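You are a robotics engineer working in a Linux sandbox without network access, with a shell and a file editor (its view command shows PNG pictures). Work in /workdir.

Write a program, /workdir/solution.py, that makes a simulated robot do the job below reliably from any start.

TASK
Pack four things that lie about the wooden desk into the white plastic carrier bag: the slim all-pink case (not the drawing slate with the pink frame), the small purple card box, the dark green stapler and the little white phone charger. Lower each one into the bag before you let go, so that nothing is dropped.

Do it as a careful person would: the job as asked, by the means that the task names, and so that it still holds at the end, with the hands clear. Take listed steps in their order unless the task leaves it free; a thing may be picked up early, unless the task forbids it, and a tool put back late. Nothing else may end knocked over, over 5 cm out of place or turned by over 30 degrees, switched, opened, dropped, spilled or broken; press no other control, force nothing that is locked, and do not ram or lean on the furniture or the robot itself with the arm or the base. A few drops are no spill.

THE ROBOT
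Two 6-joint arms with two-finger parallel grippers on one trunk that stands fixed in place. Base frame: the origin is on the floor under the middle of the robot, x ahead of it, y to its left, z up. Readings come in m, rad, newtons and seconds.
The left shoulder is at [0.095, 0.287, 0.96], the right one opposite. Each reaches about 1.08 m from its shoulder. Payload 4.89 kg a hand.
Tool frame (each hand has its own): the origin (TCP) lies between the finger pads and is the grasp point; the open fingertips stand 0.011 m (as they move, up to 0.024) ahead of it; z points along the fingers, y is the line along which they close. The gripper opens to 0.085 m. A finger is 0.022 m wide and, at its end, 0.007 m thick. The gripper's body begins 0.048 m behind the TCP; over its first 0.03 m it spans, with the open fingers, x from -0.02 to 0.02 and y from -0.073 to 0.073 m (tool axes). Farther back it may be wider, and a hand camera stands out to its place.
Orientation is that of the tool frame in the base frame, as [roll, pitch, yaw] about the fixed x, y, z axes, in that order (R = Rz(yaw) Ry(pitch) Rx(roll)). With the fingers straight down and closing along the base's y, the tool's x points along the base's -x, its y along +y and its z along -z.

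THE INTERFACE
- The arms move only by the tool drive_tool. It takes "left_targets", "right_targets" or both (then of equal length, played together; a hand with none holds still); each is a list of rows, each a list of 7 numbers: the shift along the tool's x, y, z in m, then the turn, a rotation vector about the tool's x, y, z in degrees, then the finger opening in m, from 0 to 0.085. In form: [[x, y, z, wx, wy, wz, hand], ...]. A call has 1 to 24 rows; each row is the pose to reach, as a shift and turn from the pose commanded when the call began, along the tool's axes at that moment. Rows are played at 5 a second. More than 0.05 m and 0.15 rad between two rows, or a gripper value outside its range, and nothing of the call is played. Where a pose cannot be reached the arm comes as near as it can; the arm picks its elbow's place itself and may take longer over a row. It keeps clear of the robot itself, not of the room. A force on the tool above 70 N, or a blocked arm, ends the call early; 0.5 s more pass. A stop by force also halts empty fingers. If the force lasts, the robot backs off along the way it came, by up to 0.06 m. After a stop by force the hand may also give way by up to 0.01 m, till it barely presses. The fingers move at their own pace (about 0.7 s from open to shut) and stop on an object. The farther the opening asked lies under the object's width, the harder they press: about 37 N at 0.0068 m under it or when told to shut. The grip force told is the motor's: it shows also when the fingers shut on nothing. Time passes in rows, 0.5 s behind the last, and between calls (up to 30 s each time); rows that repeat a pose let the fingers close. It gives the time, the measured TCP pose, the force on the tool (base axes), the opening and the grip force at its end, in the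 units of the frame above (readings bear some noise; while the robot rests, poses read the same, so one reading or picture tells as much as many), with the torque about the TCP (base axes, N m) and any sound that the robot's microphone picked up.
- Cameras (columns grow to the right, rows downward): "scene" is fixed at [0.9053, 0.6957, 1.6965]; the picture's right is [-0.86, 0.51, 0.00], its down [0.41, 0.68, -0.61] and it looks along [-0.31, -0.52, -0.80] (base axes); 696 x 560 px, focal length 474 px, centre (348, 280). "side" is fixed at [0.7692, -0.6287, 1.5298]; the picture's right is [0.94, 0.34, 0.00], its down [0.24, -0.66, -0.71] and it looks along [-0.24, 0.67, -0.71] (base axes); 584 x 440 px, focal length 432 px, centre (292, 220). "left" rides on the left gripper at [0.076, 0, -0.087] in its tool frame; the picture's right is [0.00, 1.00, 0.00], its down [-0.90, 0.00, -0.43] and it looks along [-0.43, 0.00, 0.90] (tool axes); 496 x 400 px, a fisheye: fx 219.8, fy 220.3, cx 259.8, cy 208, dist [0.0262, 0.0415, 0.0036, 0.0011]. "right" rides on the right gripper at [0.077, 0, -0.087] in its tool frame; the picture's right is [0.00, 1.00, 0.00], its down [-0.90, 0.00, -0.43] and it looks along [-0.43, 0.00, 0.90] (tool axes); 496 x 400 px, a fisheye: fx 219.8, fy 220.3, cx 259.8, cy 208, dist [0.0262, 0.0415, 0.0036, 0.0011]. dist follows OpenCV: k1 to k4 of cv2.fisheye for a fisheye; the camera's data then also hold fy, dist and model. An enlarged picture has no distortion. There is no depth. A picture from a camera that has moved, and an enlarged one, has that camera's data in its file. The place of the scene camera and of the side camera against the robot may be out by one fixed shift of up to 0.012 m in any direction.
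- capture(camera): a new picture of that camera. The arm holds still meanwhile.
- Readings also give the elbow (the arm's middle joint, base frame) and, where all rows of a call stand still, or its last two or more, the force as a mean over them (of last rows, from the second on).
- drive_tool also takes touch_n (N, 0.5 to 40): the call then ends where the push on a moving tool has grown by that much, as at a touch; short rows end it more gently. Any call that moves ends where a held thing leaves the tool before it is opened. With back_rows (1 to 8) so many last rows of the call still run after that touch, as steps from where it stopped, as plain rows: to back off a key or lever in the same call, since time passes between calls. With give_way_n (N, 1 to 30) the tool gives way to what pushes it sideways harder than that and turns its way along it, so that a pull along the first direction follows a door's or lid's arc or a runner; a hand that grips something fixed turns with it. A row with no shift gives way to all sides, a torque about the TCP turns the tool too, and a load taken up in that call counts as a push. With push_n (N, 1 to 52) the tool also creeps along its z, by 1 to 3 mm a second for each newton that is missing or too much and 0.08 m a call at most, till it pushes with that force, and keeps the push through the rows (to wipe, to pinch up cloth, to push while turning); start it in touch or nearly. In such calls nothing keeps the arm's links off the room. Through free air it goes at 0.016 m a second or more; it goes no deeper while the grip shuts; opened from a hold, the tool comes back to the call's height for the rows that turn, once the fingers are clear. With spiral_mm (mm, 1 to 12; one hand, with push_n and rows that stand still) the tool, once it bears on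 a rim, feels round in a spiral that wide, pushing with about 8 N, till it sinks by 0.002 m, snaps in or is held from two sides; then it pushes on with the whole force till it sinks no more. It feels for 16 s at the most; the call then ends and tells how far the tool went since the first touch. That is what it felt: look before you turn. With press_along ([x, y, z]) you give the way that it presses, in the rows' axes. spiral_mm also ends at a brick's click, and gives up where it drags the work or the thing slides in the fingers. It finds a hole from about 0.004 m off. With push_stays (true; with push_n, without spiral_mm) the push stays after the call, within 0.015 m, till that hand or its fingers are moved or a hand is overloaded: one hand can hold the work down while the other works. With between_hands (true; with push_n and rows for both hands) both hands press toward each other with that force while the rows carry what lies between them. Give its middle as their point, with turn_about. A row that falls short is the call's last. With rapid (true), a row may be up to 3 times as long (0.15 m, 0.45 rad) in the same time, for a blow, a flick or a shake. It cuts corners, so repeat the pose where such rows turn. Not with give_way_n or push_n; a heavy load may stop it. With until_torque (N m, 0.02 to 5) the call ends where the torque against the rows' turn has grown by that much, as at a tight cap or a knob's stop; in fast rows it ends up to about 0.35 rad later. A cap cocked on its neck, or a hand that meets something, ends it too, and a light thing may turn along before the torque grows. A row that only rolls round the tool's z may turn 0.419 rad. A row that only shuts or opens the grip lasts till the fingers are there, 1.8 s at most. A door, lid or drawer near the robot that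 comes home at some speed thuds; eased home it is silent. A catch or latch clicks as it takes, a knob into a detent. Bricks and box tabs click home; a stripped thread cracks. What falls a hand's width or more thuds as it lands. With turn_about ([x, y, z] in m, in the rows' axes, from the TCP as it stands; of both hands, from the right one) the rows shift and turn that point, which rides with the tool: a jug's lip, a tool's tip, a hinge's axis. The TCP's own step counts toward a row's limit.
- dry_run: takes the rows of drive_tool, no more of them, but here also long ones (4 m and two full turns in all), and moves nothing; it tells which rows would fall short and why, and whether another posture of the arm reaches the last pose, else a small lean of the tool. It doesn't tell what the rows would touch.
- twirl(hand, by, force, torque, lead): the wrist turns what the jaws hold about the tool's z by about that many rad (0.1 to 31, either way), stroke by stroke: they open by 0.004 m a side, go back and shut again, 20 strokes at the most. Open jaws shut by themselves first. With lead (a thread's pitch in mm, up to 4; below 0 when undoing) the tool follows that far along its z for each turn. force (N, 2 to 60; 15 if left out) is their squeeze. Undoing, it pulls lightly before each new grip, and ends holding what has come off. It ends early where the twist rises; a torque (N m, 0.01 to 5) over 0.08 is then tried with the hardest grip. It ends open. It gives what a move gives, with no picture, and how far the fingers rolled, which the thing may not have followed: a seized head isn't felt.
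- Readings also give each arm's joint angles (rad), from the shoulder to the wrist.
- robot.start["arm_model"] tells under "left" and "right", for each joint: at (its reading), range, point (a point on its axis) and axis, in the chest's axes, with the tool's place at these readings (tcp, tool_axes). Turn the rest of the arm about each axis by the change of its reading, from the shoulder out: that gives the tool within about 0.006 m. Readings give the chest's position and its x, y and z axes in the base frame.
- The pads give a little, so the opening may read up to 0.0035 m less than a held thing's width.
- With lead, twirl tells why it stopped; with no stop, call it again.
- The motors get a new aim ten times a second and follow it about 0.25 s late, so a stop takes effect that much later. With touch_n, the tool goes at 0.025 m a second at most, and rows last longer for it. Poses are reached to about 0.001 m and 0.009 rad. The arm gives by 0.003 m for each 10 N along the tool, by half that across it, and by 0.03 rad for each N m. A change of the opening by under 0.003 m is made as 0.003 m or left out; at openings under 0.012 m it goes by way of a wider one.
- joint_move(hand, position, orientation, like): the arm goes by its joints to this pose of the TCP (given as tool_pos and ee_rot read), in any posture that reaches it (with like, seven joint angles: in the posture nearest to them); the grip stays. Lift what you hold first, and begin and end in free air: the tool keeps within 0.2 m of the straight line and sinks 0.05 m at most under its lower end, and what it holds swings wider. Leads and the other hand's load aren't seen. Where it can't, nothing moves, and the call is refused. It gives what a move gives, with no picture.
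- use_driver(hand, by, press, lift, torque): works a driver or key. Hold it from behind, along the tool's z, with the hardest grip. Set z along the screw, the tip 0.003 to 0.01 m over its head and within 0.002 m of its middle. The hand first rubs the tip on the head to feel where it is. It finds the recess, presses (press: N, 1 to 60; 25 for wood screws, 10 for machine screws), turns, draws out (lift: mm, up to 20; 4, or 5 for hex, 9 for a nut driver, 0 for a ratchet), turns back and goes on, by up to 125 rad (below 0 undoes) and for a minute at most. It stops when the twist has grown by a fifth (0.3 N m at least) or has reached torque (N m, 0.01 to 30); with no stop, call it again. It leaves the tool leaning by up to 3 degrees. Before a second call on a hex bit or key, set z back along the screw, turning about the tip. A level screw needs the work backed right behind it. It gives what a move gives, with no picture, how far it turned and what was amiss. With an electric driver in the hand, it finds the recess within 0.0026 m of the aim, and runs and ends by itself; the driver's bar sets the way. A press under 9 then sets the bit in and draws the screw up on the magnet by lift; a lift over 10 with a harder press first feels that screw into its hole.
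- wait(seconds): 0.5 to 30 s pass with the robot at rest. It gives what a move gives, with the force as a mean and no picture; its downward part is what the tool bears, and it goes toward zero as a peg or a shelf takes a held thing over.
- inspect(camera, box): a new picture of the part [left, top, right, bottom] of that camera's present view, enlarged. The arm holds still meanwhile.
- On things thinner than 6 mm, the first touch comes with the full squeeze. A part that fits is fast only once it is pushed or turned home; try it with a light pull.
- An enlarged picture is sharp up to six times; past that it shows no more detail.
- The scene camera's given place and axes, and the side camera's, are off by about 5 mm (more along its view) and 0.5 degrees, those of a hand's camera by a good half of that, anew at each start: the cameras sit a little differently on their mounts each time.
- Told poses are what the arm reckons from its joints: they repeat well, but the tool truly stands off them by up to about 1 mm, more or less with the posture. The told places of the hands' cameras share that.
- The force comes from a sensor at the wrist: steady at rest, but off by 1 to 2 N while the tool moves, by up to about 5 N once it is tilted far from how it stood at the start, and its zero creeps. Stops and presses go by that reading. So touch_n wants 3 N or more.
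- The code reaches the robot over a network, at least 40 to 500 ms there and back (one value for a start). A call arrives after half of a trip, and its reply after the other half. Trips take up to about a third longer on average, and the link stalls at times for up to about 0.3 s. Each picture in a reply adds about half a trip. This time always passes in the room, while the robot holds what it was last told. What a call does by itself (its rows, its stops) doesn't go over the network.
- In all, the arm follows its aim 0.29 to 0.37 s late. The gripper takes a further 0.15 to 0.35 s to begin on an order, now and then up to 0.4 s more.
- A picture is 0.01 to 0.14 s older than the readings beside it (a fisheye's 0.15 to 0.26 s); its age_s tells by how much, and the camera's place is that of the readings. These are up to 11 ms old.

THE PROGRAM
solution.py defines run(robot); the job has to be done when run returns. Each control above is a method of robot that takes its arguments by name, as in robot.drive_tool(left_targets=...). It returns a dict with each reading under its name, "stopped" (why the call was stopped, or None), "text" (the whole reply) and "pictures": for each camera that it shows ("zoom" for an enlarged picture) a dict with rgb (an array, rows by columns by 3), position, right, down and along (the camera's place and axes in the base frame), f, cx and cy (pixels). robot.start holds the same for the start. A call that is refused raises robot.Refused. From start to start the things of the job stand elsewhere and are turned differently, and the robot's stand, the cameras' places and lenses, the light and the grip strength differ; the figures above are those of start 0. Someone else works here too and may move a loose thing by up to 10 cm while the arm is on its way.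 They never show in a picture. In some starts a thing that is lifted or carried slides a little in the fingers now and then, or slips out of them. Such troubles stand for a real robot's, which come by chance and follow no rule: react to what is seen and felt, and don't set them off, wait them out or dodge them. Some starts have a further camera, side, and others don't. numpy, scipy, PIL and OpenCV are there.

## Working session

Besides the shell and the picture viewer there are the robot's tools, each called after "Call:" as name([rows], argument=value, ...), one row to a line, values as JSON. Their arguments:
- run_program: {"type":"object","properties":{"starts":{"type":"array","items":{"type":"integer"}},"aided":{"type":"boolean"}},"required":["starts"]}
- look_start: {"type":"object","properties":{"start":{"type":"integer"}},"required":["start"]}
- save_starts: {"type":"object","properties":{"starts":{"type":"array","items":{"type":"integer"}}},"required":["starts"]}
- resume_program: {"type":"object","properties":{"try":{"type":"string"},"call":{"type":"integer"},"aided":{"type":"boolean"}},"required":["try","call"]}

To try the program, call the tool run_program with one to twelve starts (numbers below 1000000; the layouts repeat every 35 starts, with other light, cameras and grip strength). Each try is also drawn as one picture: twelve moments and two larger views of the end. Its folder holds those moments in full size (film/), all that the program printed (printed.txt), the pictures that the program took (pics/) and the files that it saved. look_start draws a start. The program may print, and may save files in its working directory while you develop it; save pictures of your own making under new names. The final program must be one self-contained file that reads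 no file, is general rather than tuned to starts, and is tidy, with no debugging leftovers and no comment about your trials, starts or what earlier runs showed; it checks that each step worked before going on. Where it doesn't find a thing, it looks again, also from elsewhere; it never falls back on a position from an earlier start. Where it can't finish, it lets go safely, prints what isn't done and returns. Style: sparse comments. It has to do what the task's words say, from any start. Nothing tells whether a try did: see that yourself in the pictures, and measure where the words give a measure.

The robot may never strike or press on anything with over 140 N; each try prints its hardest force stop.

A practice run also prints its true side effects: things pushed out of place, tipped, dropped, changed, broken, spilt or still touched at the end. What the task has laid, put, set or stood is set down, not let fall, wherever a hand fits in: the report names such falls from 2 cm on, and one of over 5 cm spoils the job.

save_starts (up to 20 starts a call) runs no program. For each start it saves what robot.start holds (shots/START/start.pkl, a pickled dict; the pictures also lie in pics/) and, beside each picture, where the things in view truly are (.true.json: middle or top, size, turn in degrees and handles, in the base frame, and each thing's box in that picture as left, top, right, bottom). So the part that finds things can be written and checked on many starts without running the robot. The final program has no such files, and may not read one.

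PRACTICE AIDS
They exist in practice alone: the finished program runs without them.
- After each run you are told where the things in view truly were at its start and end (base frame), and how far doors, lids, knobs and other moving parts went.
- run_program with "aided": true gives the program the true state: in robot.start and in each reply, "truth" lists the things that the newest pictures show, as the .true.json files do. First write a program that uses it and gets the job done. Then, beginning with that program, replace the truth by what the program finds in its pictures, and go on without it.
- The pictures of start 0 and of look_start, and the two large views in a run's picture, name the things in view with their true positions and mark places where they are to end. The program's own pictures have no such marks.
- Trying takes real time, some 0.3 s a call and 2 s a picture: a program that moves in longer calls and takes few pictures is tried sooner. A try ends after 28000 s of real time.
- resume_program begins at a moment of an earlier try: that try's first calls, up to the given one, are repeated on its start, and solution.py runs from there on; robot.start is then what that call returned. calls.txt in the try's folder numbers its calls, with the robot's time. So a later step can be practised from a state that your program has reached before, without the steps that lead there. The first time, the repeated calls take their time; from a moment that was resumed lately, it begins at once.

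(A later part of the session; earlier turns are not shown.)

```bash
cd /workdir && cat src/b_find.py
```

```text
def sheet_shift(reference, other, reach=12):
    """By how many pixels the second texture is shifted against the first, or None."""
    scores = cv2.matchTemplate(other, reference[reach:-reach, reach:-reach], cv2.TM_CCORR)
    i, j = np.unravel_index(scores.argmax(), scores.shape)
    if min(i, j) == 0 or max(i, j) == 2 * reach or scores[i, j] < 0.2 * np.sum(reference ** 2):
        return None
    parts = [(a - c) / (2 * (a - 2 * b + c)) for a, b, c in (scores[i - 1:i + 2, j], scores[i, j - 1:j + 2])]
    return np.array([i, j]) - reach + parts


# ---------------------------------------------------------------- finding things

def rotation(yaw, roll=0.0, tilt=0.0):
    return Rotation.from_euler("ZXY", [yaw, roll, tilt]).as_matrix()


def thinned(points, cell=0.004):
    return points[np.unique(np.floor(points / cell), axis=0, return_index=True)[1]]


@dataclass
class Thing:
    kind: Kind
    foot: np.ndarray  # middle of its underside
    yaw: float
    size: np.ndarray  # as it lies: length, width, height
    misfit: float = 0.0
    roll: float = 0.0

    @property
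    def axes(self):
        return rotation(self.yaw, self.roll)

    def local(self, points):
        return (points - self.foot) @ self.axes


def blobs(mask, least):
    count, labels, stats, _ = cv2.connectedComponentsWithStats(mask.astype(np.uint8), connectivity=4)
    return [labels == i for i in range(1, count) if stats[i, cv2.CC_STAT_AREA] >= least]


def is_pale(tone, tolerance=0.1):
    return np.hypot(tone[..., 0], tone[..., 1]) < tolerance


def find_desk(scan):
    """The height of the wooden top and its brightness, or None."""
    tone = tones(scan.rgb, 1.0)
    wood = (tone[..., 1] < -0.25) & (scan.trust > TRUSTED) & (np.abs(scan.z - NOMINAL_DESK) < 0.1)
    if (wood & scan.solid).sum() < 100:
        return None
    return np.percentile(scan.z[wood & scan.solid], 25), np.median(tone[wood, 2])


def find_bag(scan, desk, white=None):
    """The pixels and the colour of a large pale shape that rises from the desk, or None."""
    usable = scan.shown & (scan.z > desk - 0.02)
    if white is None:
        wood, tone = find_desk(scan), tones(scan.rgb, np.array([0.97, 1.0, 1.1]))
        usable &= is_pale(tone, 0.2) & (tone[..., 2] > (wood[1] - 0.3 if wood else np.inf))
    else:
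        tone = tones(scan.rgb, white)
        usable &= is_pale(tone, 0.12) & (tone[..., 2] > -1.3)
    best, least = None, 0.6
    for blob in blobs(morph(usable, cv2.MORPH_OPEN, 0.004 / scan.step), 0.015 / scan.step ** 2):
        points = scan.points[blob & (scan.trust > TRUSTED)]
        if len(points) > 300:
            low, high = np.percentile(points, [2, 98], axis=0)
            misfit = np.abs(np.log((high - low)[:2] / 0.25)).max() + 5 * abs(low[2] - desk)
            if misfit < least and high[2] > desk + 0.04:
                best, least = blob, misfit
    if best is None:
        return None
    colours = scan.rgb[best]
    return best, np.median(colours[colours.max(1) <= max(245, np.percentile(colours.max(1), 20))], 0)


def measure(kind, scan, blob, desk):
    """The thing that the blob would be, with how badly its size fits."""
    inner = blob & (scan.trust > 0)
    away = cv2.distanceTransform((~blob).astype(np.uint8), cv2.DIST_L2, 3) * scan.step
    around = (away > 0.008) & (away < 0.025) & scan.shown
    cut_off = (blob & ~ndimage.binary_erosion(scan.shown, iterations=2)).any()
    if cut_off or inner.sum() < 0.3 * blob.sum() or not around.any():
        return None
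    edge = np.mean(np.percentile(scan.z[inner], [30, 40, 50, 60, 70]))
    pixel = scan.step * (scan.eye[2] - edge) / (scan.eye[2] - scan.level)
    outline = scan.raised(scan.ground[blob], edge)[:, :2]
    centre, (length, width), degrees = cv2.minAreaRect(outline.astype(np.float32))
    if length < width:
        length, width, degrees = width, length, degrees + 90
    fill = blob.sum() * pixel ** 2 / ((length + pixel) * (width + pixel))
    top = edge + kind.rounding
    stands_out = top - np.percentile(scan.z[around], 35)
    a, b, c = kind.size
    options = []
    for size, odds in (((a, b, c), 0), ((a, c, b), 1.0), ((b, c, a), 1.5)):
        size = np.array([max(size[:2]), min(size[:2]), size[2]])
        errors = [*((length, width) - size[:2]) / (2 * scan.step + 0.05 * size[:2]), odds,
                  max(0.9 - fill, 0) / 0.08,
                  max(0.8 * size[2] - stands_out, 0) / 0.005,
                  max(desk - (top - size[2]), 0) / 0.008,
                  max(top - size[2] - desk - 0.05, 0) / 0.015]
        foot = np.array([*centre, max(top - size[2], desk - 0.004)])
        options.append(Thing(kind, foot, np.radians(degrees), size, np.linalg.norm(errors)))
    return min(options, key=lambda thing: thing.misfit)


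def filled(mask):
    return ndimage.binary_fill_holes(morph(mask, cv2.MORPH_CLOSE, 1))


def find(kind, scan, white, desk, worst):
    """The places in the scan where the thing may lie, the likeliest first."""
    unlike = unlikeness(kind, tones(scan.rgb, white))
    smallest = np.prod(sorted(kind.size)[:2]) / scan.step ** 2
    found, distinct = [], []
    for limit, ceiling in itertools.product((1.0, 1.4, 1.9), (np.inf, desk + kind.size[2] + 0.025)):
        mask = filled((unlike < limit) & scan.shown & (scan.z < ceiling))
        for blob in blobs(morph(mask, cv2.MORPH_OPEN, 0.006 / scan.step), 0.6 * smallest):
            thing = measure(kind, scan, blob, desk)
            if thing:
                thing.misfit = np.linalg.norm([thing.misfit, np.percentile(unlike[blob], 35), np.isfinite(ceiling)])
                found.append(thing)
    for thing in sorted(found, key=lambda thing: thing.misfit):
        if thing.misfit < worst and all(np.linalg.norm(thing.foot - t.foot) > 0.03 for t in distinct):
            distinct.append(thing)
    return distinct


def shift_seen(thing, picture, white):
    """How far the thing's top is seen from where it was found, in m."""
    step, (length, width, height) = 0.001, thing.size
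    grid = plane((0, 0), (round(length / step) + 60, round(width / step) + 60), step, height - thing.kind.rounding)
    rgb, _ = sample(picture, thing.foot + grid @ thing.axes.T)
    mask = ndimage.binary_fill_holes(unlikeness(thing.kind, tones(rgb, white)) < 1.7)
    top = np.ones((round(length / step) - 4, round(width / step) - 4), np.float32)
    cover = cv2.matchTemplate(mask.astype(np.float32), top, cv2.TM_CCORR) / top.size
    if cover.max() < 0.8:
        return np.inf
    places = np.argwhere(cover > cover.max() - 0.02) - (np.array(cover.shape) - 1) / 2
    return step * np.linalg.norm(places, axis=1).min()


# ---------------------------------------------------------------- the bag

class Bag:
    """The bag's walls and contents as points, and a map of the heights to lay things on."""
    CELL, CELLS = 0.003, 130

    def __init__(self, scan, blob, desk, white, kinds=()):
        whole = ndimage.binary_fill_holes(morph(blob, cv2.MORPH_CLOSE, 0.004 / scan.step)) & scan.shown
        covered = morph(whole & ~blob, cv2.MORPH_OPEN, 0.004 / scan.step)
        film = whole & ~morph(covered, cv2.MORPH_DILATE, 3)
        self.desk, self.points = desk, scan.points[whole]
        self.walls = thinned(scan.points[film & scan.solid & (scan.z > desk + 0.018)])
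        self.top = np.percentile(self.walls[:, 2], 99.5)
        self.rim = self.walls[self.walls[:, 2] > desk + 0.4 * (self.top - desk)]
        self.mouth = self.widest_gap(self.rim[:, :2])

        self.heights = np.full((self.CELLS, self.CELLS), desk + FILM)
        self.firm = np.zeros(self.heights.shape, bool)
        ground = whole & (morph(covered, cv2.MORPH_DILATE, 9) | (scan.z < desk + 0.018))
        self.firm[self.cells(scan.raised(scan.ground[ground], desk))] = True
        self.firm = ndimage.median_filter(self.firm, 3)

        self.contents, self.kinds = np.zeros((0, 3)), set()
        tone = tones(scan.rgb, white)
        for kind in (kind for kind in kinds if not is_pale(np.array(kind.tone))):
            mask = filled(unlikeness(kind, tone) < 1.4) & covered
            for part in blobs(morph(mask, cv2.MORPH_OPEN, 2), 0.0002 / scan.step ** 2):
                levels = scan.z[part & (scan.trust > TRUSTED)]
                if len(levels) > 20:
                    self.add(kind, scan.raised(scan.ground[part], np.percentile(levels, 35)) + (0, 0, kind.rounding))
        others = scan.points[whole & ~film & scan.solid]
        others = others[others[:, 2] > ndimage.maximum_filter(self.heights, 5)[self.cells(others)] + 0.008]
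        self.contents = np.vstack([self.contents, thinned(others) + (0, 0, 0.004)])

    def add(self, kind, top):
        if np.linalg.norm(top[:, :2].mean(0) - self.mouth) < 0.1:
            self.kinds.add(kind)
        self.contents = np.vstack([self.contents, thinned(top), thinned(top) - (0, 0, 0.011)])
        top = top[top[:, 2] > self.heights[self.cells(top)]]
        self.heights[self.cells(top)], self.firm[self.cells(top)] = top[:, 2], kind.bears

    def holds(self, thing):
        """Whether the thing's colour shows in the bag, or else its top near where it was let go."""
        local = thing.local(self.points)
        top = (np.hypot(*local[:, :2].T) < 0.04) & (np.abs(local[:, 2] - thing.size[2] + thing.kind.rounding) < 0.007)
        return thing.kind in self.kinds or len(thinned(local[top, :2], 0.002)) * 0.002 ** 2 > 0.0006

    @staticmethod
    def widest_gap(rim):
        places = plane(rim.mean(0), (61, 61), 0.004, 0)[..., :2].reshape(-1, 2)
        sides = ConvexHull(rim).equations
        room = np.minimum(cKDTree(rim).query(places, 4)[0][:, -1], -(places @ sides[:, :2].T + sides[:, 2]).max(1))
        return np.average(places, axis=0, weights=np.maximum(room - room.max() + 0.015, 0))

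    def cells(self, points):
        index = ((points[..., :2] - self.mouth) / self.CELL + self.CELLS / 2).astype(int)
        return tuple(np.moveaxis(index.clip(0, self.CELLS - 1), -1, 0))

    def resting_places(self, thing, yaw):
        """Where the thing could lie, turned by yaw, and how poorly it would lie there."""
        length, width, height = thing.size
        under = plane((0, 0), (round(length / 0.004), round(width / 0.004)), 0.004, 0).reshape(-1, 3)
        places = plane(self.mouth, (33, 53), 0.003, 0).reshape(-1, 3)
        cells = self.cells(places[:, None] + under @ rotation(yaw).T)
        heights, firm = self.heights[cells], self.firm[cells]
        places[:, 2] = np.percentile(heights, 93, axis=1)
        borne = (heights > places[:, 2:] - 0.006) & firm
        tips = np.zeros(len(places))
        for axis, way in itertools.product((0, 1), (1, -1)):
            side = (way * under[:, axis] > 0.007) & (np.abs(under[:, 1 - axis]) < 0.014)
            if side.any():
                tips = np.maximum(tips, np.clip(1 - 1.5 * borne[:, side].mean(1), 0, 1))
        faults = 40 * tips + 25 * (1 - firm.mean(1)) + 15 * (1 - borne.mean(1))
        keep = faults < faults.min() + 15
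        rise = places[:, 2] - self.desk
        faults += (200 * rise + 2000 * np.maximum(rise + height - 0.075, 0)
                   + np.minimum(800 * np.abs(places[:, 1] - self.mouth[1] - thing.kind.lane), 20))
        return places[keep], faults[keep]

    def way_out(self, laid):
        """The straight way from a landing to well above the rim."""
        return laid.axes[:, 2] * (self.top + 0.06 - laid.foot[2]) / laid.axes[2, 2]

    def shift_seen(self, picture):
        """How far the walls or the contents are seen from where they were scanned, in m."""
        grey = blur(np.sqrt(picture["rgb"].mean(2, dtype=np.float32) + 4), 1.0)
        edges = {**picture, "rgb": np.sqrt(np.hypot(*np.gradient(grey)))}
        shifts = plane((0, 0), (31, 31), 0.002, 0).reshape(-1, 3)
        strength, _ = sample(edges, self.walls + shifts[:, None])
        return np.linalg.norm(shifts[strength.mean(1).argmax()])


# ---------------------------------------------------------------- planning

def tip_length(opening):
    return 0.011 + 0.94 * (np.sqrt(0.0571 ** 2 - (opening / 2 - 0.005) ** 2) - 0.043)


def hand_boxes(opening, tilt):
    """Boxes round the hand's parts: origin between the fingertips, x ahead, z up."""
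    half = opening / 2
    finger = [(0.011, half, half + 0.007, 0, 0.006), (0.011, half, half + 0.014, 0.006, 0.016),
              (0.011, half, half + 0.014, 0.016, 0.04), (0.019, 0, half + 0.032, 0.04, 0.06),
              (0.019, 0, half / 2 + 0.051, 0.06, 0.08), (0.019, 0, max(0.069, half + 0.031), 0.08, 0.115)]
    parts = [((-x, x), (way * y0, way * y1), (z0, z1)) for x, y0, y1, z0, z1 in finger for way in (1, -1)]
    parts += [((-0.038, 0.038), (-0.027, 0.027), (0.122, 0.2)), ((-0.027, 0.027), (-0.038, 0.038), (0.122, 0.2)),
              ((0.03, 0.055), (-0.015, 0.015), (0.105, 0.145)),
              ((-0.07, -0.038), (-0.013, 0.013), (0.105, 0.14)), ((-0.1, -0.07), (-0.013, 0.013), (0.105, 0.14))]
    corners = np.array([list(itertools.product(*part)) for part in parts]) @ rotation(0, 0, tilt).T
    return list(zip(corners.min(1), corners.max(1)))


class Sweep:
    """The room that some boxes take on their way down along z."""
    LOW, CELL, SHAPE = np.array([-0.16, -0.11, -0.07]), 0.0025, np.array([124, 88, 120])

    def __init__(self, boxes):
        x, y, z = ((low + (np.arange(n) + 0.5) * self.CELL).astype(np.float32) for low, n in zip(self.LOW, self.SHAPE))
        squares = np.ones(self.SHAPE, np.float32)
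        for low, high in np.array(boxes, np.float32):
            dx, dy = (np.maximum(np.maximum(low[k] - v, v - high[k]), 0) ** 2 for k, v in enumerate((x, y)))
            np.minimum(squares, (dx[:, None] + dy)[..., None] + np.maximum(low[2] - z, 0) ** 2, out=squares)
        self.gap = np.sqrt(squares).ravel()

    def risk(self, points, origins, axes, above, margin):
        """For each end point of the way, how closely it passes the points that lie higher than `above`."""
        index = 0
        for k in range(3):
            along = ((points @ axes[:, k] - self.LOW[k]) / self.CELL).astype(np.float32)
            along = along - (origins @ axes[:, k] / self.CELL).astype(np.float32)[:, None]
            index = index * int(self.SHAPE[k]) + along.astype(np.int32).clip(0, int(self.SHAPE[k]) - 1)
        near = np.exp(-self.gap[index] / np.float32(margin))
        return (near * (points[:, 2] > np.reshape(above, (-1, 1)))).sum(1)


@dataclass
class Grasp:
    yaw: float
    tilt: float
    opening: float
    tips: np.ndarray  # the fingertips from the thing's foot, x along the hand's yaw
    cost: float

    def pose(self, thing):
        """Where the hand is when it holds the thing so, and its attitude."""
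        angles = np.array([thing.yaw, thing.roll, self.tilt])
        return thing.foot + thing.axes @ self.tips + tip_length(thing.size[1]) * rotation(*angles)[:, 2], angles


@dataclass
class Plan:
    grasp: Grasp
    laid: Thing  # as it touches down in the bag
    cost: float
    risk: float


def plan_grasps(hand, thing, scan, bag, bumps):
    """Ways to take the thing that keep the hand clear of its neighbours and of the bag, the best first."""
    length, width, height = thing.size
    points = scan.points[scan.solid & (scan.trust > 0.65)]
    local = thing.local(points)
    own = (np.abs(local[:, :2]) < (length / 2 + 0.005, width / 2 + 0.005)).all(1) & (local[:, 2] < height + 0.02)
    near = ~own & (local[:, 2] > 0.005) & (np.hypot(*local[:, :2].T) < 0.17)
    points = np.vstack([thinned(points[near]), *bumps]) + 0.002 * UP
    offsets = [s for s in np.arange(-4, 5) * 0.0075 if abs(s) <= max(length / 2 - 0.021, 0)]
    grasps = []
    for tilt, (play, tight) in itertools.product(np.arange(-5, 6) * 0.07, ((0.016, 0), (0.010, 2))):
        opening = min(width + play, OPEN)
        sweep = Sweep(hand_boxes(opening, tilt))
        tips = np.array([(s, 0, max(0.003, height - 0.022) + 0.011 * abs(np.sin(tilt))) for s in offsets])
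        for turn in (0, np.pi):
            turned = replace(thing, yaw=(thing.yaw + turn + np.pi) % (2 * np.pi) - np.pi)
            way = thing.foot + tips @ turned.axes.T, turned.axes, 0
            costs = (0.7 * sweep.risk(points, *way, 0.002) + 8 * sweep.risk(bag.rim, *way, 0.0035)
                     + 80 * np.abs(tips[:, 0]) + 4 * abs(tilt) + tight + 0.2 * abs(turned.yaw))
            for tip, cost in zip(tips, costs):
                grasp = Grasp(turned.yaw, tilt, opening, tip, cost)
                position, angles = grasp.pose(turned)
                if hand.reaches(position + 0.1 * UP, angles):
                    grasps.append(grasp)
    return sorted(grasps, key=lambda grasp: grasp.cost)


def plan_landing(hand, thing, grasp, bag, choices, limit):
    """The best of the resting places and the slant of the way to it, if it costs less than the limit."""
    length, width, _ = thing.size
    ends = np.array([length / 2 + thing.kind.prongs, width / 2, 0])
    sweep = Sweep(hand_boxes(min(width + RELEASE, OPEN), grasp.tilt) + [(-ends - grasp.tips, ends - grasp.tips)])
    walls = np.vstack([bag.walls, bag.rim])  # the rim counts twice
    walls = walls[np.linalg.norm(walls[:, :2] - bag.mouth, axis=1) < 0.14]
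    best = None
    for (yaw, places, faults), roll in itertools.product(choices, sorted(np.arange(-5, 6) * 0.07, key=abs)):
        costs = grasp.cost + faults + 3 * abs(yaw) + 4 * abs(roll)
        places, costs, axes = places[costs < limit], costs[costs < limit], rotation(yaw, roll)
        feet = places + abs(np.sin(roll)) * width / 2 * UP
        way = feet + axes @ grasp.tips, axes, places[:, 2] + 0.007
        risks = 4 * sweep.risk(walls, *way, 0.0032) + sweep.risk(bag.contents, *way, 0.0015)
        for i in np.argsort(costs + risks)[:20]:
            if costs[i] + risks[i] >= limit:
                break
            laid = replace(thing, foot=feet[i], yaw=yaw, roll=roll)
            position, angles = grasp.pose(laid)
            if hand.reaches(position + bag.way_out(laid), angles):
                limit = costs[i] + risks[i]
                best = Plan(grasp, laid, limit, risks[i])
    return best


def plan_packing(hand, thing, scan, bag, bumps):
    """The best grasp together with the landing in the bag that it allows, or None."""
    choices = [(yaw, *bag.resting_places(thing, yaw)) for yaw in sorted(np.arange(-4, 5) * 0.15, key=abs)]
    least = min(faults.min() for _, _, faults in choices)
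    best, tried = None, set()
    for grasp in plan_grasps(hand, thing, scan, bag, bumps):
        if len(tried) == 24 or (best and grasp.cost + least + 4 > best.cost):
            break
        if (grasp.tips[0], grasp.tilt) not in tried:
            tried.add((grasp.tips[0], grasp.tilt))
            best = plan_landing(hand, thing, grasp, bag, choices, best.cost if best else np.inf) or best
    return best
```

```bash
cd /workdir && cat src/c_act.py; cat src/dev.py; cat src/mk.sh; cat tools/sm.sh
```

```text
# ---------------------------------------------------------------- the hands

class Hand:
    """An arm with its gripper and camera. Attitudes are (yaw, roll, tilt) from straight down."""

    def __init__(self, robot, side):
        self.robot, self.side = robot, side
        self.read(robot.start)
        self.grip, self.white, self.lens_error = OPEN, None, np.zeros(3)
        self.shoulder = np.add(robot.start["chest position"], robot.start["arm_model"][side]["point"][0])
        camera = robot.start["pictures"][side]
        self.mount = (camera["position"] - self.position) @ rotation(*self.angles)
        column, row = project(camera, camera["position"] + self.axes[:, 2])
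        top = max(round(row) - 110, 0)
        self.zoom_box = [round(column) - 110, top, round(column) + 110, top + 220]

    def read(self, reply):
        self.position = np.array(reply[f"{self.side}_tool_pos"])
        self.axes = Rotation.from_euler("xyz", reply[f"{self.side}_ee_rot"]).as_matrix()
        self.angles = Rotation.from_matrix(self.axes @ FLIP).as_euler("ZXY")
        self.width = reply[f"{self.side}_grip_width"]

    def reaches(self, position, angles):
        x, y, z = position + 0.242 * rotation(*angles)[:, 2] - self.shoulder
        return abs(angles[0]) <= 2.3 and np.hypot(np.sqrt(max(x * x + y * y - 0.133 ** 2, 0)) - 0.1, z) < 0.805

    def play(self, rows, **options):
        reply = self.robot.drive_tool(**{f"{self.side}_targets": [[*map(float, r), self.grip] for r in rows]}, **options)
        self.read(reply)
        return reply["stopped"]

    def move(self, position, angles=None, step=0.04, **options):
        """Goes in a straight line; gives the reason if it was stopped."""
        angles = self.angles if angles is None else np.asarray(angles, float)
        for _ in range(12):
            shift, turn = position - self.position, angles - self.angles
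            count = int(max(np.linalg.norm(shift) / step, np.abs(turn).sum() / 0.14)) + 1
            rows = []
            for part in np.minimum(np.arange(1, min(count + 1, 24) + 1) / count, 1):
                spin = Rotation.from_matrix(self.axes.T @ rotation(*(self.angles + part * turn)) @ FLIP)
                rows.append([*(part * shift @ self.axes), *spin.as_rotvec(degrees=True)])
            stopped = self.play(rows, **options)
            if stopped or count < 24:
                return stopped
        return "the pose is out of reach"

        self.grip = float(min(opening, OPEN))
        self.play([[0] * 6])

    def rise(self, height, step=0.04):
        return self.move(self.position + (height - self.position[2]) * UP, step=step) if self.position[2] < height - 0.01 else None

    def goes_to(self, position, angles, step=0.04):
        return not self.move(position, angles, step) and np.linalg.norm(self.position - position) < 0.005

    def holds(self, thing):
        return -0.007 < self.width - thing.size[1] < 0.005

    def picture(self, zoom=False):
        if zoom:
            picture = self.robot.inspect(camera=self.side, box=self.zoom_box)["pictures"]["zoom"]
        else:
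            picture = self.robot.capture(camera=self.side)["pictures"][self.side]
        axes = np.array([picture[axis] for axis in ("right", "down", "along")]).T
        return {**picture, "axes": axes, "position": picture["position"] + axes @ self.lens_error}

    def aim(self, eye, angles):
        if self.move(eye - rotation(*angles) @ self.mount, angles):
            raise Trouble(f"the {self.side} arm was stopped on its way to look")

    def scan(self, place, level, wide=False):
        ring = BASELINE * np.array([(-1, 0, 0), (0, 1, 0), (1, 0, 0), (0, -1, 0), (0, 0, 0)])
        eye = np.array([place[0], place[1], level + EYE_HEIGHT])
        back = np.append((self.shoulder - eye)[:2], 0)
        yaws = (0,) if wide else (0, 0.8, -0.8, 1.57, -1.57, 2.2, -2.2)
        for part, yaw in itertools.product(np.arange(0, 0.6, 0.02), yaws):
            if all(self.reaches(p, (yaw, 0, 0)) for p in eye + part * back + ring - rotation(yaw) @ self.mount):
                break
        pictures = []
        for point in eye + part * back + ring:
            self.aim(point, (yaw, 0, 0))
            pictures.append(self.picture(zoom=not wide))
        return Scan(pictures, level, (0.25, 0.42), 0.002) if wide else Scan(pictures, level, (0.2, 0.2), 0.0013)

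    def calibrate(self, scan, desk):
        """Turns the camera about its own place: what the desk then seems to shift is the mount's error."""
        flat = morph(np.abs(scan.z - desk - 0.015) < 0.03, cv2.MORPH_ERODE, 2) & scan.shown
        flat &= np.linalg.norm(scan.ground - scan.eye, axis=-1) < np.hypot(scan.eye[2] - scan.level, 0.19)
        reference = texture(scan.rgb, scan.shown) * flat
        turns, shifts = [], []
        for angles in ((1.3, 0, 0), (0, 0.35, 0), (0, -0.35, 0), (-1.3, 0, 0)):
            self.aim(scan.eye, angles)
            picture = self.picture()
            shift = sheet_shift(reference, texture(*lay_flat(picture, scan.eye, flat.shape, scan.step, scan.level)))
            if shift is None:
                return False
            turns.append((picture["axes"] - scan.axes)[:2])
            shifts.append(-shift * scan.step)
        error = np.linalg.lstsq(np.vstack(turns), np.hstack(shifts), rcond=None)[0]
        if np.linalg.norm(error) > 0.016:
            return False
        self.lens_error = error
        return True


# ---------------------------------------------------------------- the job

class Job:
    def __init__(self, robot):
        self.hands = {side: Hand(robot, side) for side in ("left", "right")}
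        self.desk, self.bag = NOMINAL_DESK, None
        self.surveys, self.last_seen, self.let_go = {}, {}, {}
        self.held = None

    @property
    def travel_height(self):
        return max(self.bag.top + 0.06, self.desk + 0.25) if self.bag else NOMINAL_DESK + 0.28

    def is_packed(self, kind):
        return kind in self.let_go and self.bag.holds(self.let_go[kind])

    def park(self, hand):
        hand.rise(self.travel_height)
        middle = self.bag.mouth[1] if self.bag else 0.0
        place = np.array([0.58, middle + 0.42 * np.sign(hand.shoulder[1]), self.travel_height + 0.06])
        if np.linalg.norm(hand.position - place) > 0.03:
            hand.move(place, (0, 0, 0))

    def take_turn(self, side):
        """Gets the other hand out of the way and this one up to where it can travel."""
        self.park(self.hands["right" if side == "left" else "left"])
        self.hands[side].rise(self.travel_height)
        return self.hands[side]

    # -------- looking

    def survey(self, station):
        hand = self.take_turn(station[0])
        self.surveys[station] = hand, hand.scan(station[1:], self.desk, wide=True)
        return self.surveys[station]

    def get_bearings(self):
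        """Finds the desk and the bag, and takes each camera's mount error and its white."""
        levels = {}
        for station in STATIONS:
            hand, scan = self.survey(station)
            wood = find_desk(scan)
            if wood and hand.side not in levels and hand.calibrate(scan, wood[0]):
                levels[hand.side] = wood[0] + (scan.axes @ hand.lens_error)[2]
            seen = wood and not self.bag and find_bag(scan, wood[0])
            if seen:
                self.desk, hand.white = wood[0], seen[1]
                self.bag = Bag(scan, seen[0], self.desk, hand.white)
            if self.bag and len(levels) == 2:
                break
        if not self.bag:
            raise Trouble("the bag was not found")
        self.desk = float(np.mean([*levels.values()] or self.desk))
        for hand in self.hands.values():
            if hand.white is None:
                self.look_into_bag(self.take_turn(hand.side))

    def look_into_bag(self, hand):
        for aside in ((0, 0), (0.03, 0), (-0.03, 0.06), (0, -0.06)):
            scan = hand.scan(self.bag.mouth + aside, self.desk)
            if hand.white is None:
                hand.white = (find_bag(scan, self.desk) or (None, None))[1]
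            seen = hand.white is not None and find_bag(scan, self.desk, hand.white)
            if seen:
                self.bag = Bag(scan, seen[0], self.desk, hand.white, self.let_go)
                if np.linalg.norm(self.bag.mouth - scan.eye[:2]) < 0.05 or any(aside):
                    return
        raise Trouble("the bag's opening was not found")

    def on_desk(self, kind, hand, scan, worst):
        found = find(kind, scan, hand.white, self.desk, worst)
        return [thing for thing in found if np.linalg.norm(thing.foot[:2] - self.bag.mouth) > 0.1]

    def sightings(self, kind):
        """Places to look at closely: the last one known, then those of old and of new surveys."""
        if kind in self.last_seen:
            yield self.last_seen.pop(kind)
        else:
            known = [thing for survey in self.surveys.values() for thing in self.on_desk(kind, *survey, 3.0)]
            for thing in sorted(known, key=lambda thing: thing.misfit)[:1]:
                yield thing.foot
        for station in STATIONS:
            for thing in self.on_desk(kind, *self.survey(station), 4.5)[:2]:
                yield thing.foot

    def locate(self, kind):
        for place in self.sightings(kind):
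            for again in (False, True):
                hand = self.take_turn("left" if place[1] > self.bag.mouth[1] else "right")
                scan = hand.scan(place, self.desk)
                found = self.on_desk(kind, hand, scan, 4.0)
                if not found:
                    break
                off_centre, place = np.linalg.norm((found[0].foot - place)[:2]), found[0].foot
                if found[0].misfit < 2.3 and (again or off_centre < 0.03):
                    self.last_seen[kind] = place
                    return hand, found[0], scan
        return None

    # -------- handling

    def pick(self, hand, thing, grasp, bumps):
        target, angles = grasp.pose(replace(thing, yaw=grasp.yaw))
        hand.grip = float(grasp.opening)
        hand.move(np.array([*target[:2], self.travel_height]), angles)
        if not hand.goes_to(target + 0.08 * UP, angles) or shift_seen(thing, hand.picture(), hand.white) > 0.004:
            return False
        if hand.move(target + 0.012 * UP, angles, 0.005, touch_n=4) or hand.move(target, angles, 0.0025, touch_n=4):
            tips = hand.position + tip_length(grasp.opening) * hand.axes[:, 2]
            if tips[2] > thing.foot[2] + thing.size[2] - (0.007 if bumps else 0.012):
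                pads = plane((0, 0), (5, 2), 0.005, 0).reshape(-1, 3) * (1, grasp.opening / 0.005 + 1.4, 1)
                bumps.append(tips + pads @ hand.axes.T)
                return False
            hand.move(hand.position + 0.003 * UP, angles)
        grasp.tips = grasp.tips + (hand.position[2] - target[2]) * UP
        hand.set_grip(0)
        if not hand.holds(thing):
            hand.set_grip(max(grasp.opening, hand.width + RELEASE))
            return False
        self.held = hand, thing, hand.position, angles
        hand.move(hand.position + 0.02 * UP, angles, 0.007)
        return True

    def lower_into_bag(self, hand, plan, leeway):
        """Lets go only of a thing that has touched down about where it should."""
        laid, out = plan.laid, self.bag.way_out(plan.laid)
        target, angles = plan.grasp.pose(laid)
        entry, along = target + out, laid.axes[:, 2]
        if hand.rise(entry[2], 0.03) or not hand.goes_to(entry, angles, 0.03) or not hand.holds(laid):
            return
        picture = hand.picture()
        slide = min(shift_seen(replace(laid, foot=laid.foot + out), picture, hand.white), 0.03)
        if max(slide, 2 * self.bag.shift_seen(picture)) > leeway:
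            return
        if not hand.move(target + 0.015 * along, angles, 0.005, touch_n=4):
            hand.move(target - (laid.foot[2] - self.desk + 0.015) * along, angles, 0.002, touch_n=3)
        short = (hand.position - target) @ along
        if hand.holds(laid) and short < leeway + 0.005:
            hand.set_grip(laid.size[1] + RELEASE)
            rest = laid.foot + short * along - abs(np.sin(laid.roll)) * laid.size[1] / 2 * UP
            self.held, self.let_go[laid.kind] = None, replace(laid, foot=rest, roll=0.0)
            self.last_seen[laid.kind] = rest
        hand.move(hand.position + 0.04 * along, angles, 0.008)
        hand.move(entry, angles, 0.015)

    def empty_hand(self):
        """Sets a thing that is still held back where it lay; notes where a lost one left the hand."""
        hand, thing, position, angles = self.held
        self.held = None
        hand.set_grip(0)
        if hand.holds(thing):
            hand.rise(self.travel_height + 0.03, 0.03)
            hand.move(np.array([*position[:2], hand.position[2]]), angles, 0.03)
            hand.set_grip(0)
        if not hand.holds(thing) and hand.width < 0.01:
            self.last_seen[thing.kind] = hand.position
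            self.let_go[thing.kind] = replace(thing, foot=hand.position)
            return
        hand.move(position + 0.1 * UP, angles, 0.02)
        hand.move(position - 0.005 * UP, angles, 0.004, touch_n=6)
        hand.set_grip(max(hand.width, thing.size[1]) + RELEASE)
        hand.rise(hand.position[2] + 0.05, 0.01)

    def pack(self, kind):
        bumps, carried = [], 0
        for attempt in range(8):
            located = self.locate(kind)
            if not located:
                return
            hand, thing, scan = located
            plan = plan_packing(hand, thing, scan, self.bag, bumps)
            if plan and (plan.risk < 40 or attempt):
                if not self.pick(hand, thing, plan.grasp, bumps):
                    hand.rise(hand.position[2] + 0.05, 0.01)
                    continue
                self.lower_into_bag(hand, plan, min(0.012 + 0.01 * carried, 0.035))
                carried += 1
                if self.held:
                    self.empty_hand()
            self.look_into_bag(self.take_turn(hand.side))
            if self.is_packed(kind):
                return

    def work(self):
        self.get_bearings()
        for kind in 2 * KINDS:
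            if not self.is_packed(kind):
                self.pack(kind)

    def finish(self):
        if self.held:
            self.empty_hand()
        for hand in self.hands.values():
            self.park(hand)
        missing = [kind.name for kind in KINDS if not self.is_packed(kind)]
        print("Not seen in the bag: " + ", ".join(missing) if missing else "All four things are in the bag.")


def run(robot):
    job = Job(robot)
    try:
        job.work()
    except (Trouble, robot.Refused) as trouble:
        print("Stopped early:", trouble)
    finally:
        job.finish()


# ================= development logging =================
import pickle as _pk, time as _time, traceback as _tb
_LOG = []; _T = {}; _NOW = [0.0]
_NAMES = {"card box": "card box", "pink case": "toy harmonica case", "stapler": "stapler", "charger": "phone charger"}
def _r(v, n=4): return np.round(np.asarray(v, float), n).tolist()
def _true(name):
    t = _T.get(name)
    return '' if not t else f"TRUE {t['centre']} yaw {t.get('yaw')} tilt {t.get('tilt')} z {t.get('foot_top_z', t.get('top_z'))} {t.get('corners','')}"
class _Spy:
    def __init__(s, robot):
        s._r = robot; s.start = robot.start; s.Refused = robot.Refused; s._note(robot.start)
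    def _note(s, o):
        for t in o.get('truth', []) or []: _T[t['name']] = t
        _NOW[0] = o.get('time', _NOW[0])
    def __getattr__(s, name):
        f = getattr(s._r, name)
        def call(**kw):
            o = f(**kw); s._note(o)
            light = {k: v for k, v in o.items() if k not in ('pictures', 'arm_model')}
            light['pictures'] = {c: {k: v for k, v in p.items() if k != 'rgb'} for c, p in (o.get('pictures') or {}).items()}
            _LOG.append((name, kw, light))
            if o.get('stopped'): print(f'  [{len(_LOG)}] STOP', o['stopped'][:70], {k: o[k] for k in o if k.endswith(('tool_pos', '_force', 'grip_width')) and k.split('_')[0] + '_targets' in kw})
            if 'sound' in o.get('text', ''): print(f'  [{len(_LOG)}] SOUND', [l for l in o['text'].split('\n') if 'sound' in l])
            return o
        return call
def _wrap(owner, name, after):
    f = owner[name] if isinstance(owner, dict) else getattr(owner, name)
    def g(*a, **k):
        t = _time.process_time(); n = len(_LOG); o = f(*a, **k)
        try: print(f'[{n}-{len(_LOG)} t={_NOW[0]:.0f} cpu={_time.process_time() - t:.1f}] {name}', after(o, *a, **k))
        except Exception as e: print('log error', name, repr(e))
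        return o
    if isinstance(owner, dict): owner[name] = g
    else: setattr(owner, name, g)
def _clr(plan, bag):
    thing, grasp = plan.laid, plan.grasp
    ends = np.array([thing.size[0] / 2 + thing.kind.prongs, thing.size[1] / 2, 0])
    B = np.array(hand_boxes(thing.size[1] + RELEASE, grasp.tilt) + [(-ends - grasp.tips, ends - grasp.tips)]); B[:, 1, 2] = 9
    F = thing.axes; out = {}
    for nm, P in (('wall', bag.walls), ('cont', bag.contents)):
        P = P[P[:, 2] > thing.foot[2] + 0.007]
        if len(P) < 3: continue
        q = (P - thing.foot - F @ grasp.tips) @ F
        d = np.sort(np.linalg.norm(np.maximum(np.maximum(B[:, None, 0] - q, q - B[:, None, 1]), 0), axis=2), 1)[:, 1] * 1000
        out[nm] = [int(v) for v in (d[0:12:2].min(), d[1:12:2].min(), d[12:14].min(), d[14], d[15:17].min(), d[17])]
    return out
def _th(t): return f'{t.kind.name} {_r(t.foot)} yaw {np.degrees(t.yaw):.0f} size {_r(t.size, 3)} misfit {t.misfit:.2f}'
_wrap(Hand, 'calibrate', lambda o, h, *a: f'{h.side} {_r(h.lens_error * 1000, 1)} {o}')
_wrap(Hand, 'scan', lambda o, h, *a, **k: f'{h.side} eye {_r(o.eye, 3)} yaw {h.angles[0]:.2f} {k}')
_wrap(Job, 'get_bearings', lambda o, j: f'desk {j.desk:.4f} whites {[h.white for h in j.hands.values()]}')
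_wrap(Job, 'look_into_bag', lambda o, j, h: f'mouth {_r(j.bag.mouth, 3)} top {j.bag.top:.3f} walls {len(j.bag.walls)} contents {len(j.bag.contents)} packed {[k.name for k in KINDS if j.is_packed(k)]} ' + _true('white carrier bag'))
_wrap(Job, 'on_desk', lambda o, j, k, *a: f'{k.name}: {[_th(t) for t in o]} ' + _true(_NAMES[k.name]))
_wrap(globals(), 'shift_seen', lambda o, t, *a: f'{o:.4f} of {_r(t.foot)} ' + _true(_NAMES[t.kind.name]))
_wrap(Bag, 'shift_seen', lambda o, *a: f'BAG {o:.4f}')
_wrap(globals(), 'plan_packing', lambda o, h, t, s, b, *a: o and f'grasp yaw {o.grasp.yaw:.2f} tilt {o.grasp.tilt:.1f} open {o.grasp.opening:.3f} tips {_r(o.grasp.tips)} cost {o.grasp.cost:.1f} | spot {_r(o.laid.foot, 3)} yaw {o.laid.yaw:.2f} roll {o.laid.roll:.2f} cost {o.cost:.1f} risk {o.risk:.1f} clr {_clr(o, b)}')
_wrap(Job, 'pick', lambda o, j, h, t, *a: f'{o} width {h.width} at {_r(h.position)} ' + _true(_NAMES[t.kind.name]))
_wrap(Job, 'lower_into_bag', lambda o, j, h, p, *a: f'released {not j.held} expected touch at {_r(p.grasp.pose(p.laid)[0])} ' + _true(_NAMES[p.laid.kind.name]))
_wrap(Job, 'empty_hand', lambda o, j: f'{[h.width for h in j.hands.values()]}')
for _n in globals().get('_EXTRA', []): _wrap(*_n)
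_run = run
def run(robot):
    try: _run(_Spy(robot))
    except Exception: print(_tb.format_exc())
    _pk.dump(({k: v for k, v in robot.start.items() if k != 'pictures'}, _LOG), open('log.pkl', 'wb'))
cd /workdir/src; cat a_see.py b_find.py c_act.py > main.py; cat main.py dev.py > ../solution.py
for r in "$@"; do echo "=== $r"; grep -v "\] scan\|: \[\] \|calibrate" /workdir/runs/$r/printed.txt | sed -e 's/ yaw None.*//' -e 's/stopped in row//' -e 's/: the force on the tool changed by as m[a-z]*//' -e "s/ cpu=[0-9.]*//" -e "s/'[a-z]*_tool_pos'//; s/'[a-z]*_force'/F/g; s/'[a-z]*_grip_width'/w/; s/ size \[[^]]*\]//g" | cut -c1-270; done
```

```bash
cd /workdir && sh tools/sm.sh 009_start20 | cut -c1-230; ls runs/009_start20 runs/009_start20/film
```

```text
=== 009_start20
[38-48 t=63] look_into_bag mouth [0.702, 0.025] top 0.915 walls 1975 contents 11 packed [] TRUE [0.746, 0.032, 0.778]
[0-48 t=63] get_bearings desk 0.7254 whites [array([75.22009, 77.66211, 82.90503], dtype=float32), array([ 89.36804,  96.72473, 109.48535], dtype=float32)]
[48-48 t=63] on_desk card box: ['card box [0.8636, 0.5091, 0.7478] yaw 76 misfit 1.67'] TRUE [0.862, 0.513, 0.76] yaw -104.0 tilt 0 z [0.75, 0.77] 
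[58-58 t=75] on_desk card box: ['card box [0.8622, 0.5135, 0.7511] yaw 76 misfit 1.24'] TRUE [0.862, 0.513, 0.76] yaw -104.0 tilt 0 z [0.75, 0.77] 
[58-58 t=75] plan_packing grasp yaw 1.33 tilt 0.0 open 0.076 tips [0.0, 0.0, 0.003] cost 0.3 | spot [0.729, 0.07, 0.74] yaw -0.30 roll 0.35 cost 7.4 risk 3.3 clr {'wall': [22, 24, 37, 18, 11, 14], 'cont': [55, 80, 47, 47, 121, 40]
[61-61 t=88] shift_seen 0.0000 of [0.8622, 0.5135, 0.7511] TRUE [0.862, 0.513, 0.76] yaw -104.0 tilt 0 z [0.75, 0.77] 
[58-65 t=98] pick True width 0.06 at [0.8623, 0.5134, 0.7929] TRUE [0.862, 0.513, 0.78] yaw -104.0 tilt 1 z [0.77, 0.791] 
[68-68 t=105] shift_seen 0.0000 of [0.7034, -0.012, 0.9753] TRUE [0.704, -0.016, 0.983] yaw 163.0 tilt 21 z [0.963, 1.003] 
[68-68 t=105] shift_seen BAG 0.0000
  [71] STOP  10 (left hand) {: [0.7267, 0.0623, 0.7606], F: [-0.3, 0.8, 1.7], w: 0.06, 'left_gripper_force': 40.6}
[65-74 t=128] lower_into_bag released True expected touch at [0.7266, 0.0631, 0.76] TRUE [0.728, 0.071, 0.74] yaw 164.0 tilt 0 z [0.73, 0.75] 
[74-84 t=137] look_into_bag mouth [0.698, 0.028] top 0.917 walls 1959 contents 886 packed ['card box'] TRUE [0.746, 0.031, 0.777]
[84-84 t=137] on_desk pink case: ['pink case [0.6853, -0.1797, 0.7269] yaw 90 misfit 0.56'] TRUE [0.678, -0.18, 0.738] yaw -90.0 tilt 0 z [0.728, 0.748] 
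[95-95 t=151] on_desk pink case: ['pink case [0.6789, -0.1783, 0.7283] yaw 90 misfit 0.31'] TRUE [0.678, -0.18, 0.738] yaw -90.0 tilt 0 z [0.728, 0.748] 
[95-95 t=151] plan_packing grasp yaw -1.57 tilt 0.2 open 0.055 tips [-0.03, 0.0, 0.0053] cost 5.2 | spot [0.704, 0.001, 0.732] yaw 0.00 roll -0.14 cost 16.9 risk 10.4 clr {'wall': [4, 13, 25, 21, 23, 6], 'cont': [6, 42, 93, 75, 98
[98-98 t=172] shift_seen 0.0000 of [0.6789, -0.1783, 0.7283] TRUE [0.678, -0.18, 0.738] yaw -90.0 tilt 0 z [0.728, 0.748] 
[95-102 t=182] pick True width 0.036 at [0.6786, -0.1534, 0.7756] TRUE [0.678, -0.18, 0.758] yaw -89.0 tilt 1 z [0.747, 0.768] 
[105-105 t=188] shift_seen 0.0010 of [0.7044, 0.0357, 0.9771] TRUE [0.707, 0.036, 0.987] yaw 1.0 tilt 8 z [0.974, 1.0] 
[105-105 t=188] shift_seen BAG 0.0020
  [108] STOP  10 (right hand) {: [0.68, 0.0048, 0.7596], F: [-0.2, -0.1, 1.2], w: 0.036, 'right_gripper_force': 40.6}
[102-111 t=211] lower_into_bag released True expected touch at [0.6791, 0.005, 0.7592] TRUE [0.707, 0.0, 0.74] yaw -1.0 tilt 0 z [0.729, 0.75] 
[111-121 t=220] look_into_bag mouth [0.694, 0.027] top 0.914 walls 1987 contents 1280 packed ['card box', 'pink case'] TRUE [0.744, 0.032, 0.776]
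[121-121 t=220] on_desk charger: ['charger [0.7052, -0.2793, 0.723] yaw 27 misfit 0.90'] TRUE [0.691, -0.28, 0.736] yaw 120.0 tilt 0 z [0.725, 0.747] 
[131-131 t=231] on_desk charger: ['charger [0.6975, -0.2747, 0.7214] yaw 31 misfit 0.76'] TRUE [0.691, -0.28, 0.736] yaw 120.0 tilt 0 z [0.725, 0.747] 
[131-131 t=231] plan_packing grasp yaw 0.54 tilt 0.0 open 0.050 tips [0.0, 0.0, 0.003] cost 4.8 | spot [0.679, 0.0, 0.752] yaw -0.45 roll -0.21 cost 14.1 risk 1.3 clr {'wall': [23, 15, 34, 44, 17, 20]}
[134-134 t=237] shift_seen 0.0000 of [0.6975, -0.2747, 0.7214] TRUE [0.691, -0.28, 0.736] yaw 120.0 tilt 0 z [0.725, 0.747] 
[131-138 t=247] pick True width 0.034 at [0.6976, -0.275, 0.7673] TRUE [0.69, -0.279, 0.755] yaw 121.0 tilt 0 z [0.744, 0.766] 
[141-141 t=253] shift_seen 0.0143 of [0.6993, 0.0427, 0.9735] TRUE [0.693, 0.049, 0.986] yaw 64.0 tilt 12 z [0.972, 1.001] 
[141-141 t=253] shift_seen BAG 0.0000
[138-141 t=253] lower_into_bag released False expected touch at [0.6811, 0.005, 0.7771] TRUE [0.693, 0.049, 0.986] yaw 64.0 tilt 12 z [0.972, 1.001] 
  [147] STOP  4 (right hand) {: [0.698, -0.2748, 0.7486], F: [-0.3, -0.3, 0.9], w: 0.034, 'right_gripper_force': 40.1}
[141-149 t=273] empty_hand [0.0668, 0.0413]
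[150-160 t=285] look_into_bag mouth [0.693, 0.027] top 0.914 walls 1987 contents 1334 packed ['card box', 'pink case'] TRUE [0.744, 0.032, 0.776]
[170-170 t=296] on_desk charger: ['charger [0.6964, -0.2736, 0.723] yaw 30 misfit 0.55'] TRUE [0.69, -0.279, 0.736] yaw 121.0 tilt 0 z [0.725, 0.747] 
[170-170 t=296] plan_packing grasp yaw 0.52 tilt 0.0 open 0.050 tips [0.0, 0.0, 0.003] cost 3.0 | spot [0.681, -0.0, 0.75] yaw -0.30 roll -0.21 cost 11.7 risk 2.2 clr {'wall': [17, 12, 32, 46, 23, 22]}
[173-173 t=301] shift_seen 0.0000 of [0.6964, -0.2736, 0.723] TRUE [0.69, -0.279, 0.736] yaw 121.0 tilt 0 z [0.725, 0.747] 
[170-177 t=311] pick True width 0.034 at [0.6965, -0.2732, 0.769] TRUE [0.689, -0.277, 0.754] yaw 119.0 tilt 0 z [0.743, 0.765] 
[180-180 t=317] shift_seen 0.0161 of [0.6956, 0.0455, 0.9738] TRUE [0.686, 0.051, 0.983] yaw 73.0 tilt 12 z [0.969, 0.997] 
[180-180 t=317] shift_seen BAG 0.0000
  [183] STOP  8 (right hand) {: [0.6824, 0.0062, 0.778], F: [-1.0, 0.1, 2.6], w: 0.034, 'right_gripper_force': 41.2}
[177-186 t=338] lower_into_bag released True expected touch at [0.683, 0.0049, 0.7747] TRUE [0.674, 0.008, 0.761] yaw 69.0 tilt 0 z [0.75, 0.772] 
[186-196 t=347] look_into_bag mouth [0.693, 0.027] top 0.912 walls 2157 contents 1107 packed ['card box', 'pink case', 'charger'] TRUE [0.743, 0.032, 0.776]
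[196-196 t=347] on_desk stapler: ['stapler [0.7327, 0.3664, 0.7439] yaw 90 misfit 0.89'] TRUE [0.73, 0.37, 0.762] yaw -90.0 tilt 0 z [0.75, 0.774] 
[207-207 t=361] on_desk stapler: ['stapler [0.7294, 0.3696, 0.7506] yaw 90 misfit 0.72'] TRUE [0.73, 0.37, 0.762] yaw -90.0 tilt 0 z [0.75, 0.774] 
[207-207 t=361] plan_packing grasp yaw -1.57 tilt 0.0 open 0.046 tips [0.0, 0.0, 0.018] cost 0.3 | spot [0.723, 0.06, 0.753] yaw -0.60 roll 0.35 cost 23.4 risk 12.5 clr {'wall': [28, 26, 46, 45, 24, 8], 'cont': [52, 12, 99, 91, 97
[210-210 t=373] shift_seen 0.0000 of [0.7294, 0.3696, 0.7506] TRUE [0.73, 0.37, 0.762] yaw -90.0 tilt 0 z [0.75, 0.774] 
[207-214 t=382] pick True width 0.0267 at [0.7292, 0.3698, 0.8118] TRUE [0.729, 0.37, 0.782] yaw -90.0 tilt 0 z [0.77, 0.795] 
[217-217 t=388] shift_seen 0.0010 of [0.6773, -0.0065, 0.9723] TRUE [0.676, -0.01, 0.983] yaw -34.0 tilt 20 z [0.966, 0.999] 
[217-217 t=388] shift_seen BAG 0.0000
  [220] STOP  10 (left hand) {: [0.7143, 0.0479, 0.7939], F: [-0.4, 0.6, -0.2], w: 0.0267, 'left_gripper_force': 41.0}
[214-223 t=410] lower_into_bag released True expected touch at [0.7145, 0.0479, 0.792] TRUE [0.719, 0.054, 0.762] yaw -36.0 tilt 0 z [0.75, 0.774] 
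[223-233 t=419] look_into_bag mouth [0.686, 0.027] top 0.919 walls 2055 contents 1150 packed ['card box', 'pink case', 'charger', 'stapler'] TRUE [0.741, 0.031, 0.775]
All four things are in the bag.
runs/009_start20:
calls.txt
film
film.png
log.pkl
pics
printed.txt
solution.py

runs/009_start20/film:
00_0s.png
01_19s.png
02_42s.png
03_61s.png
04_92s.png
05_112s.png
06_144s.png
07_195s.png
08_246s.png
09_290s.png
10_371s.png
11_424s.png
```

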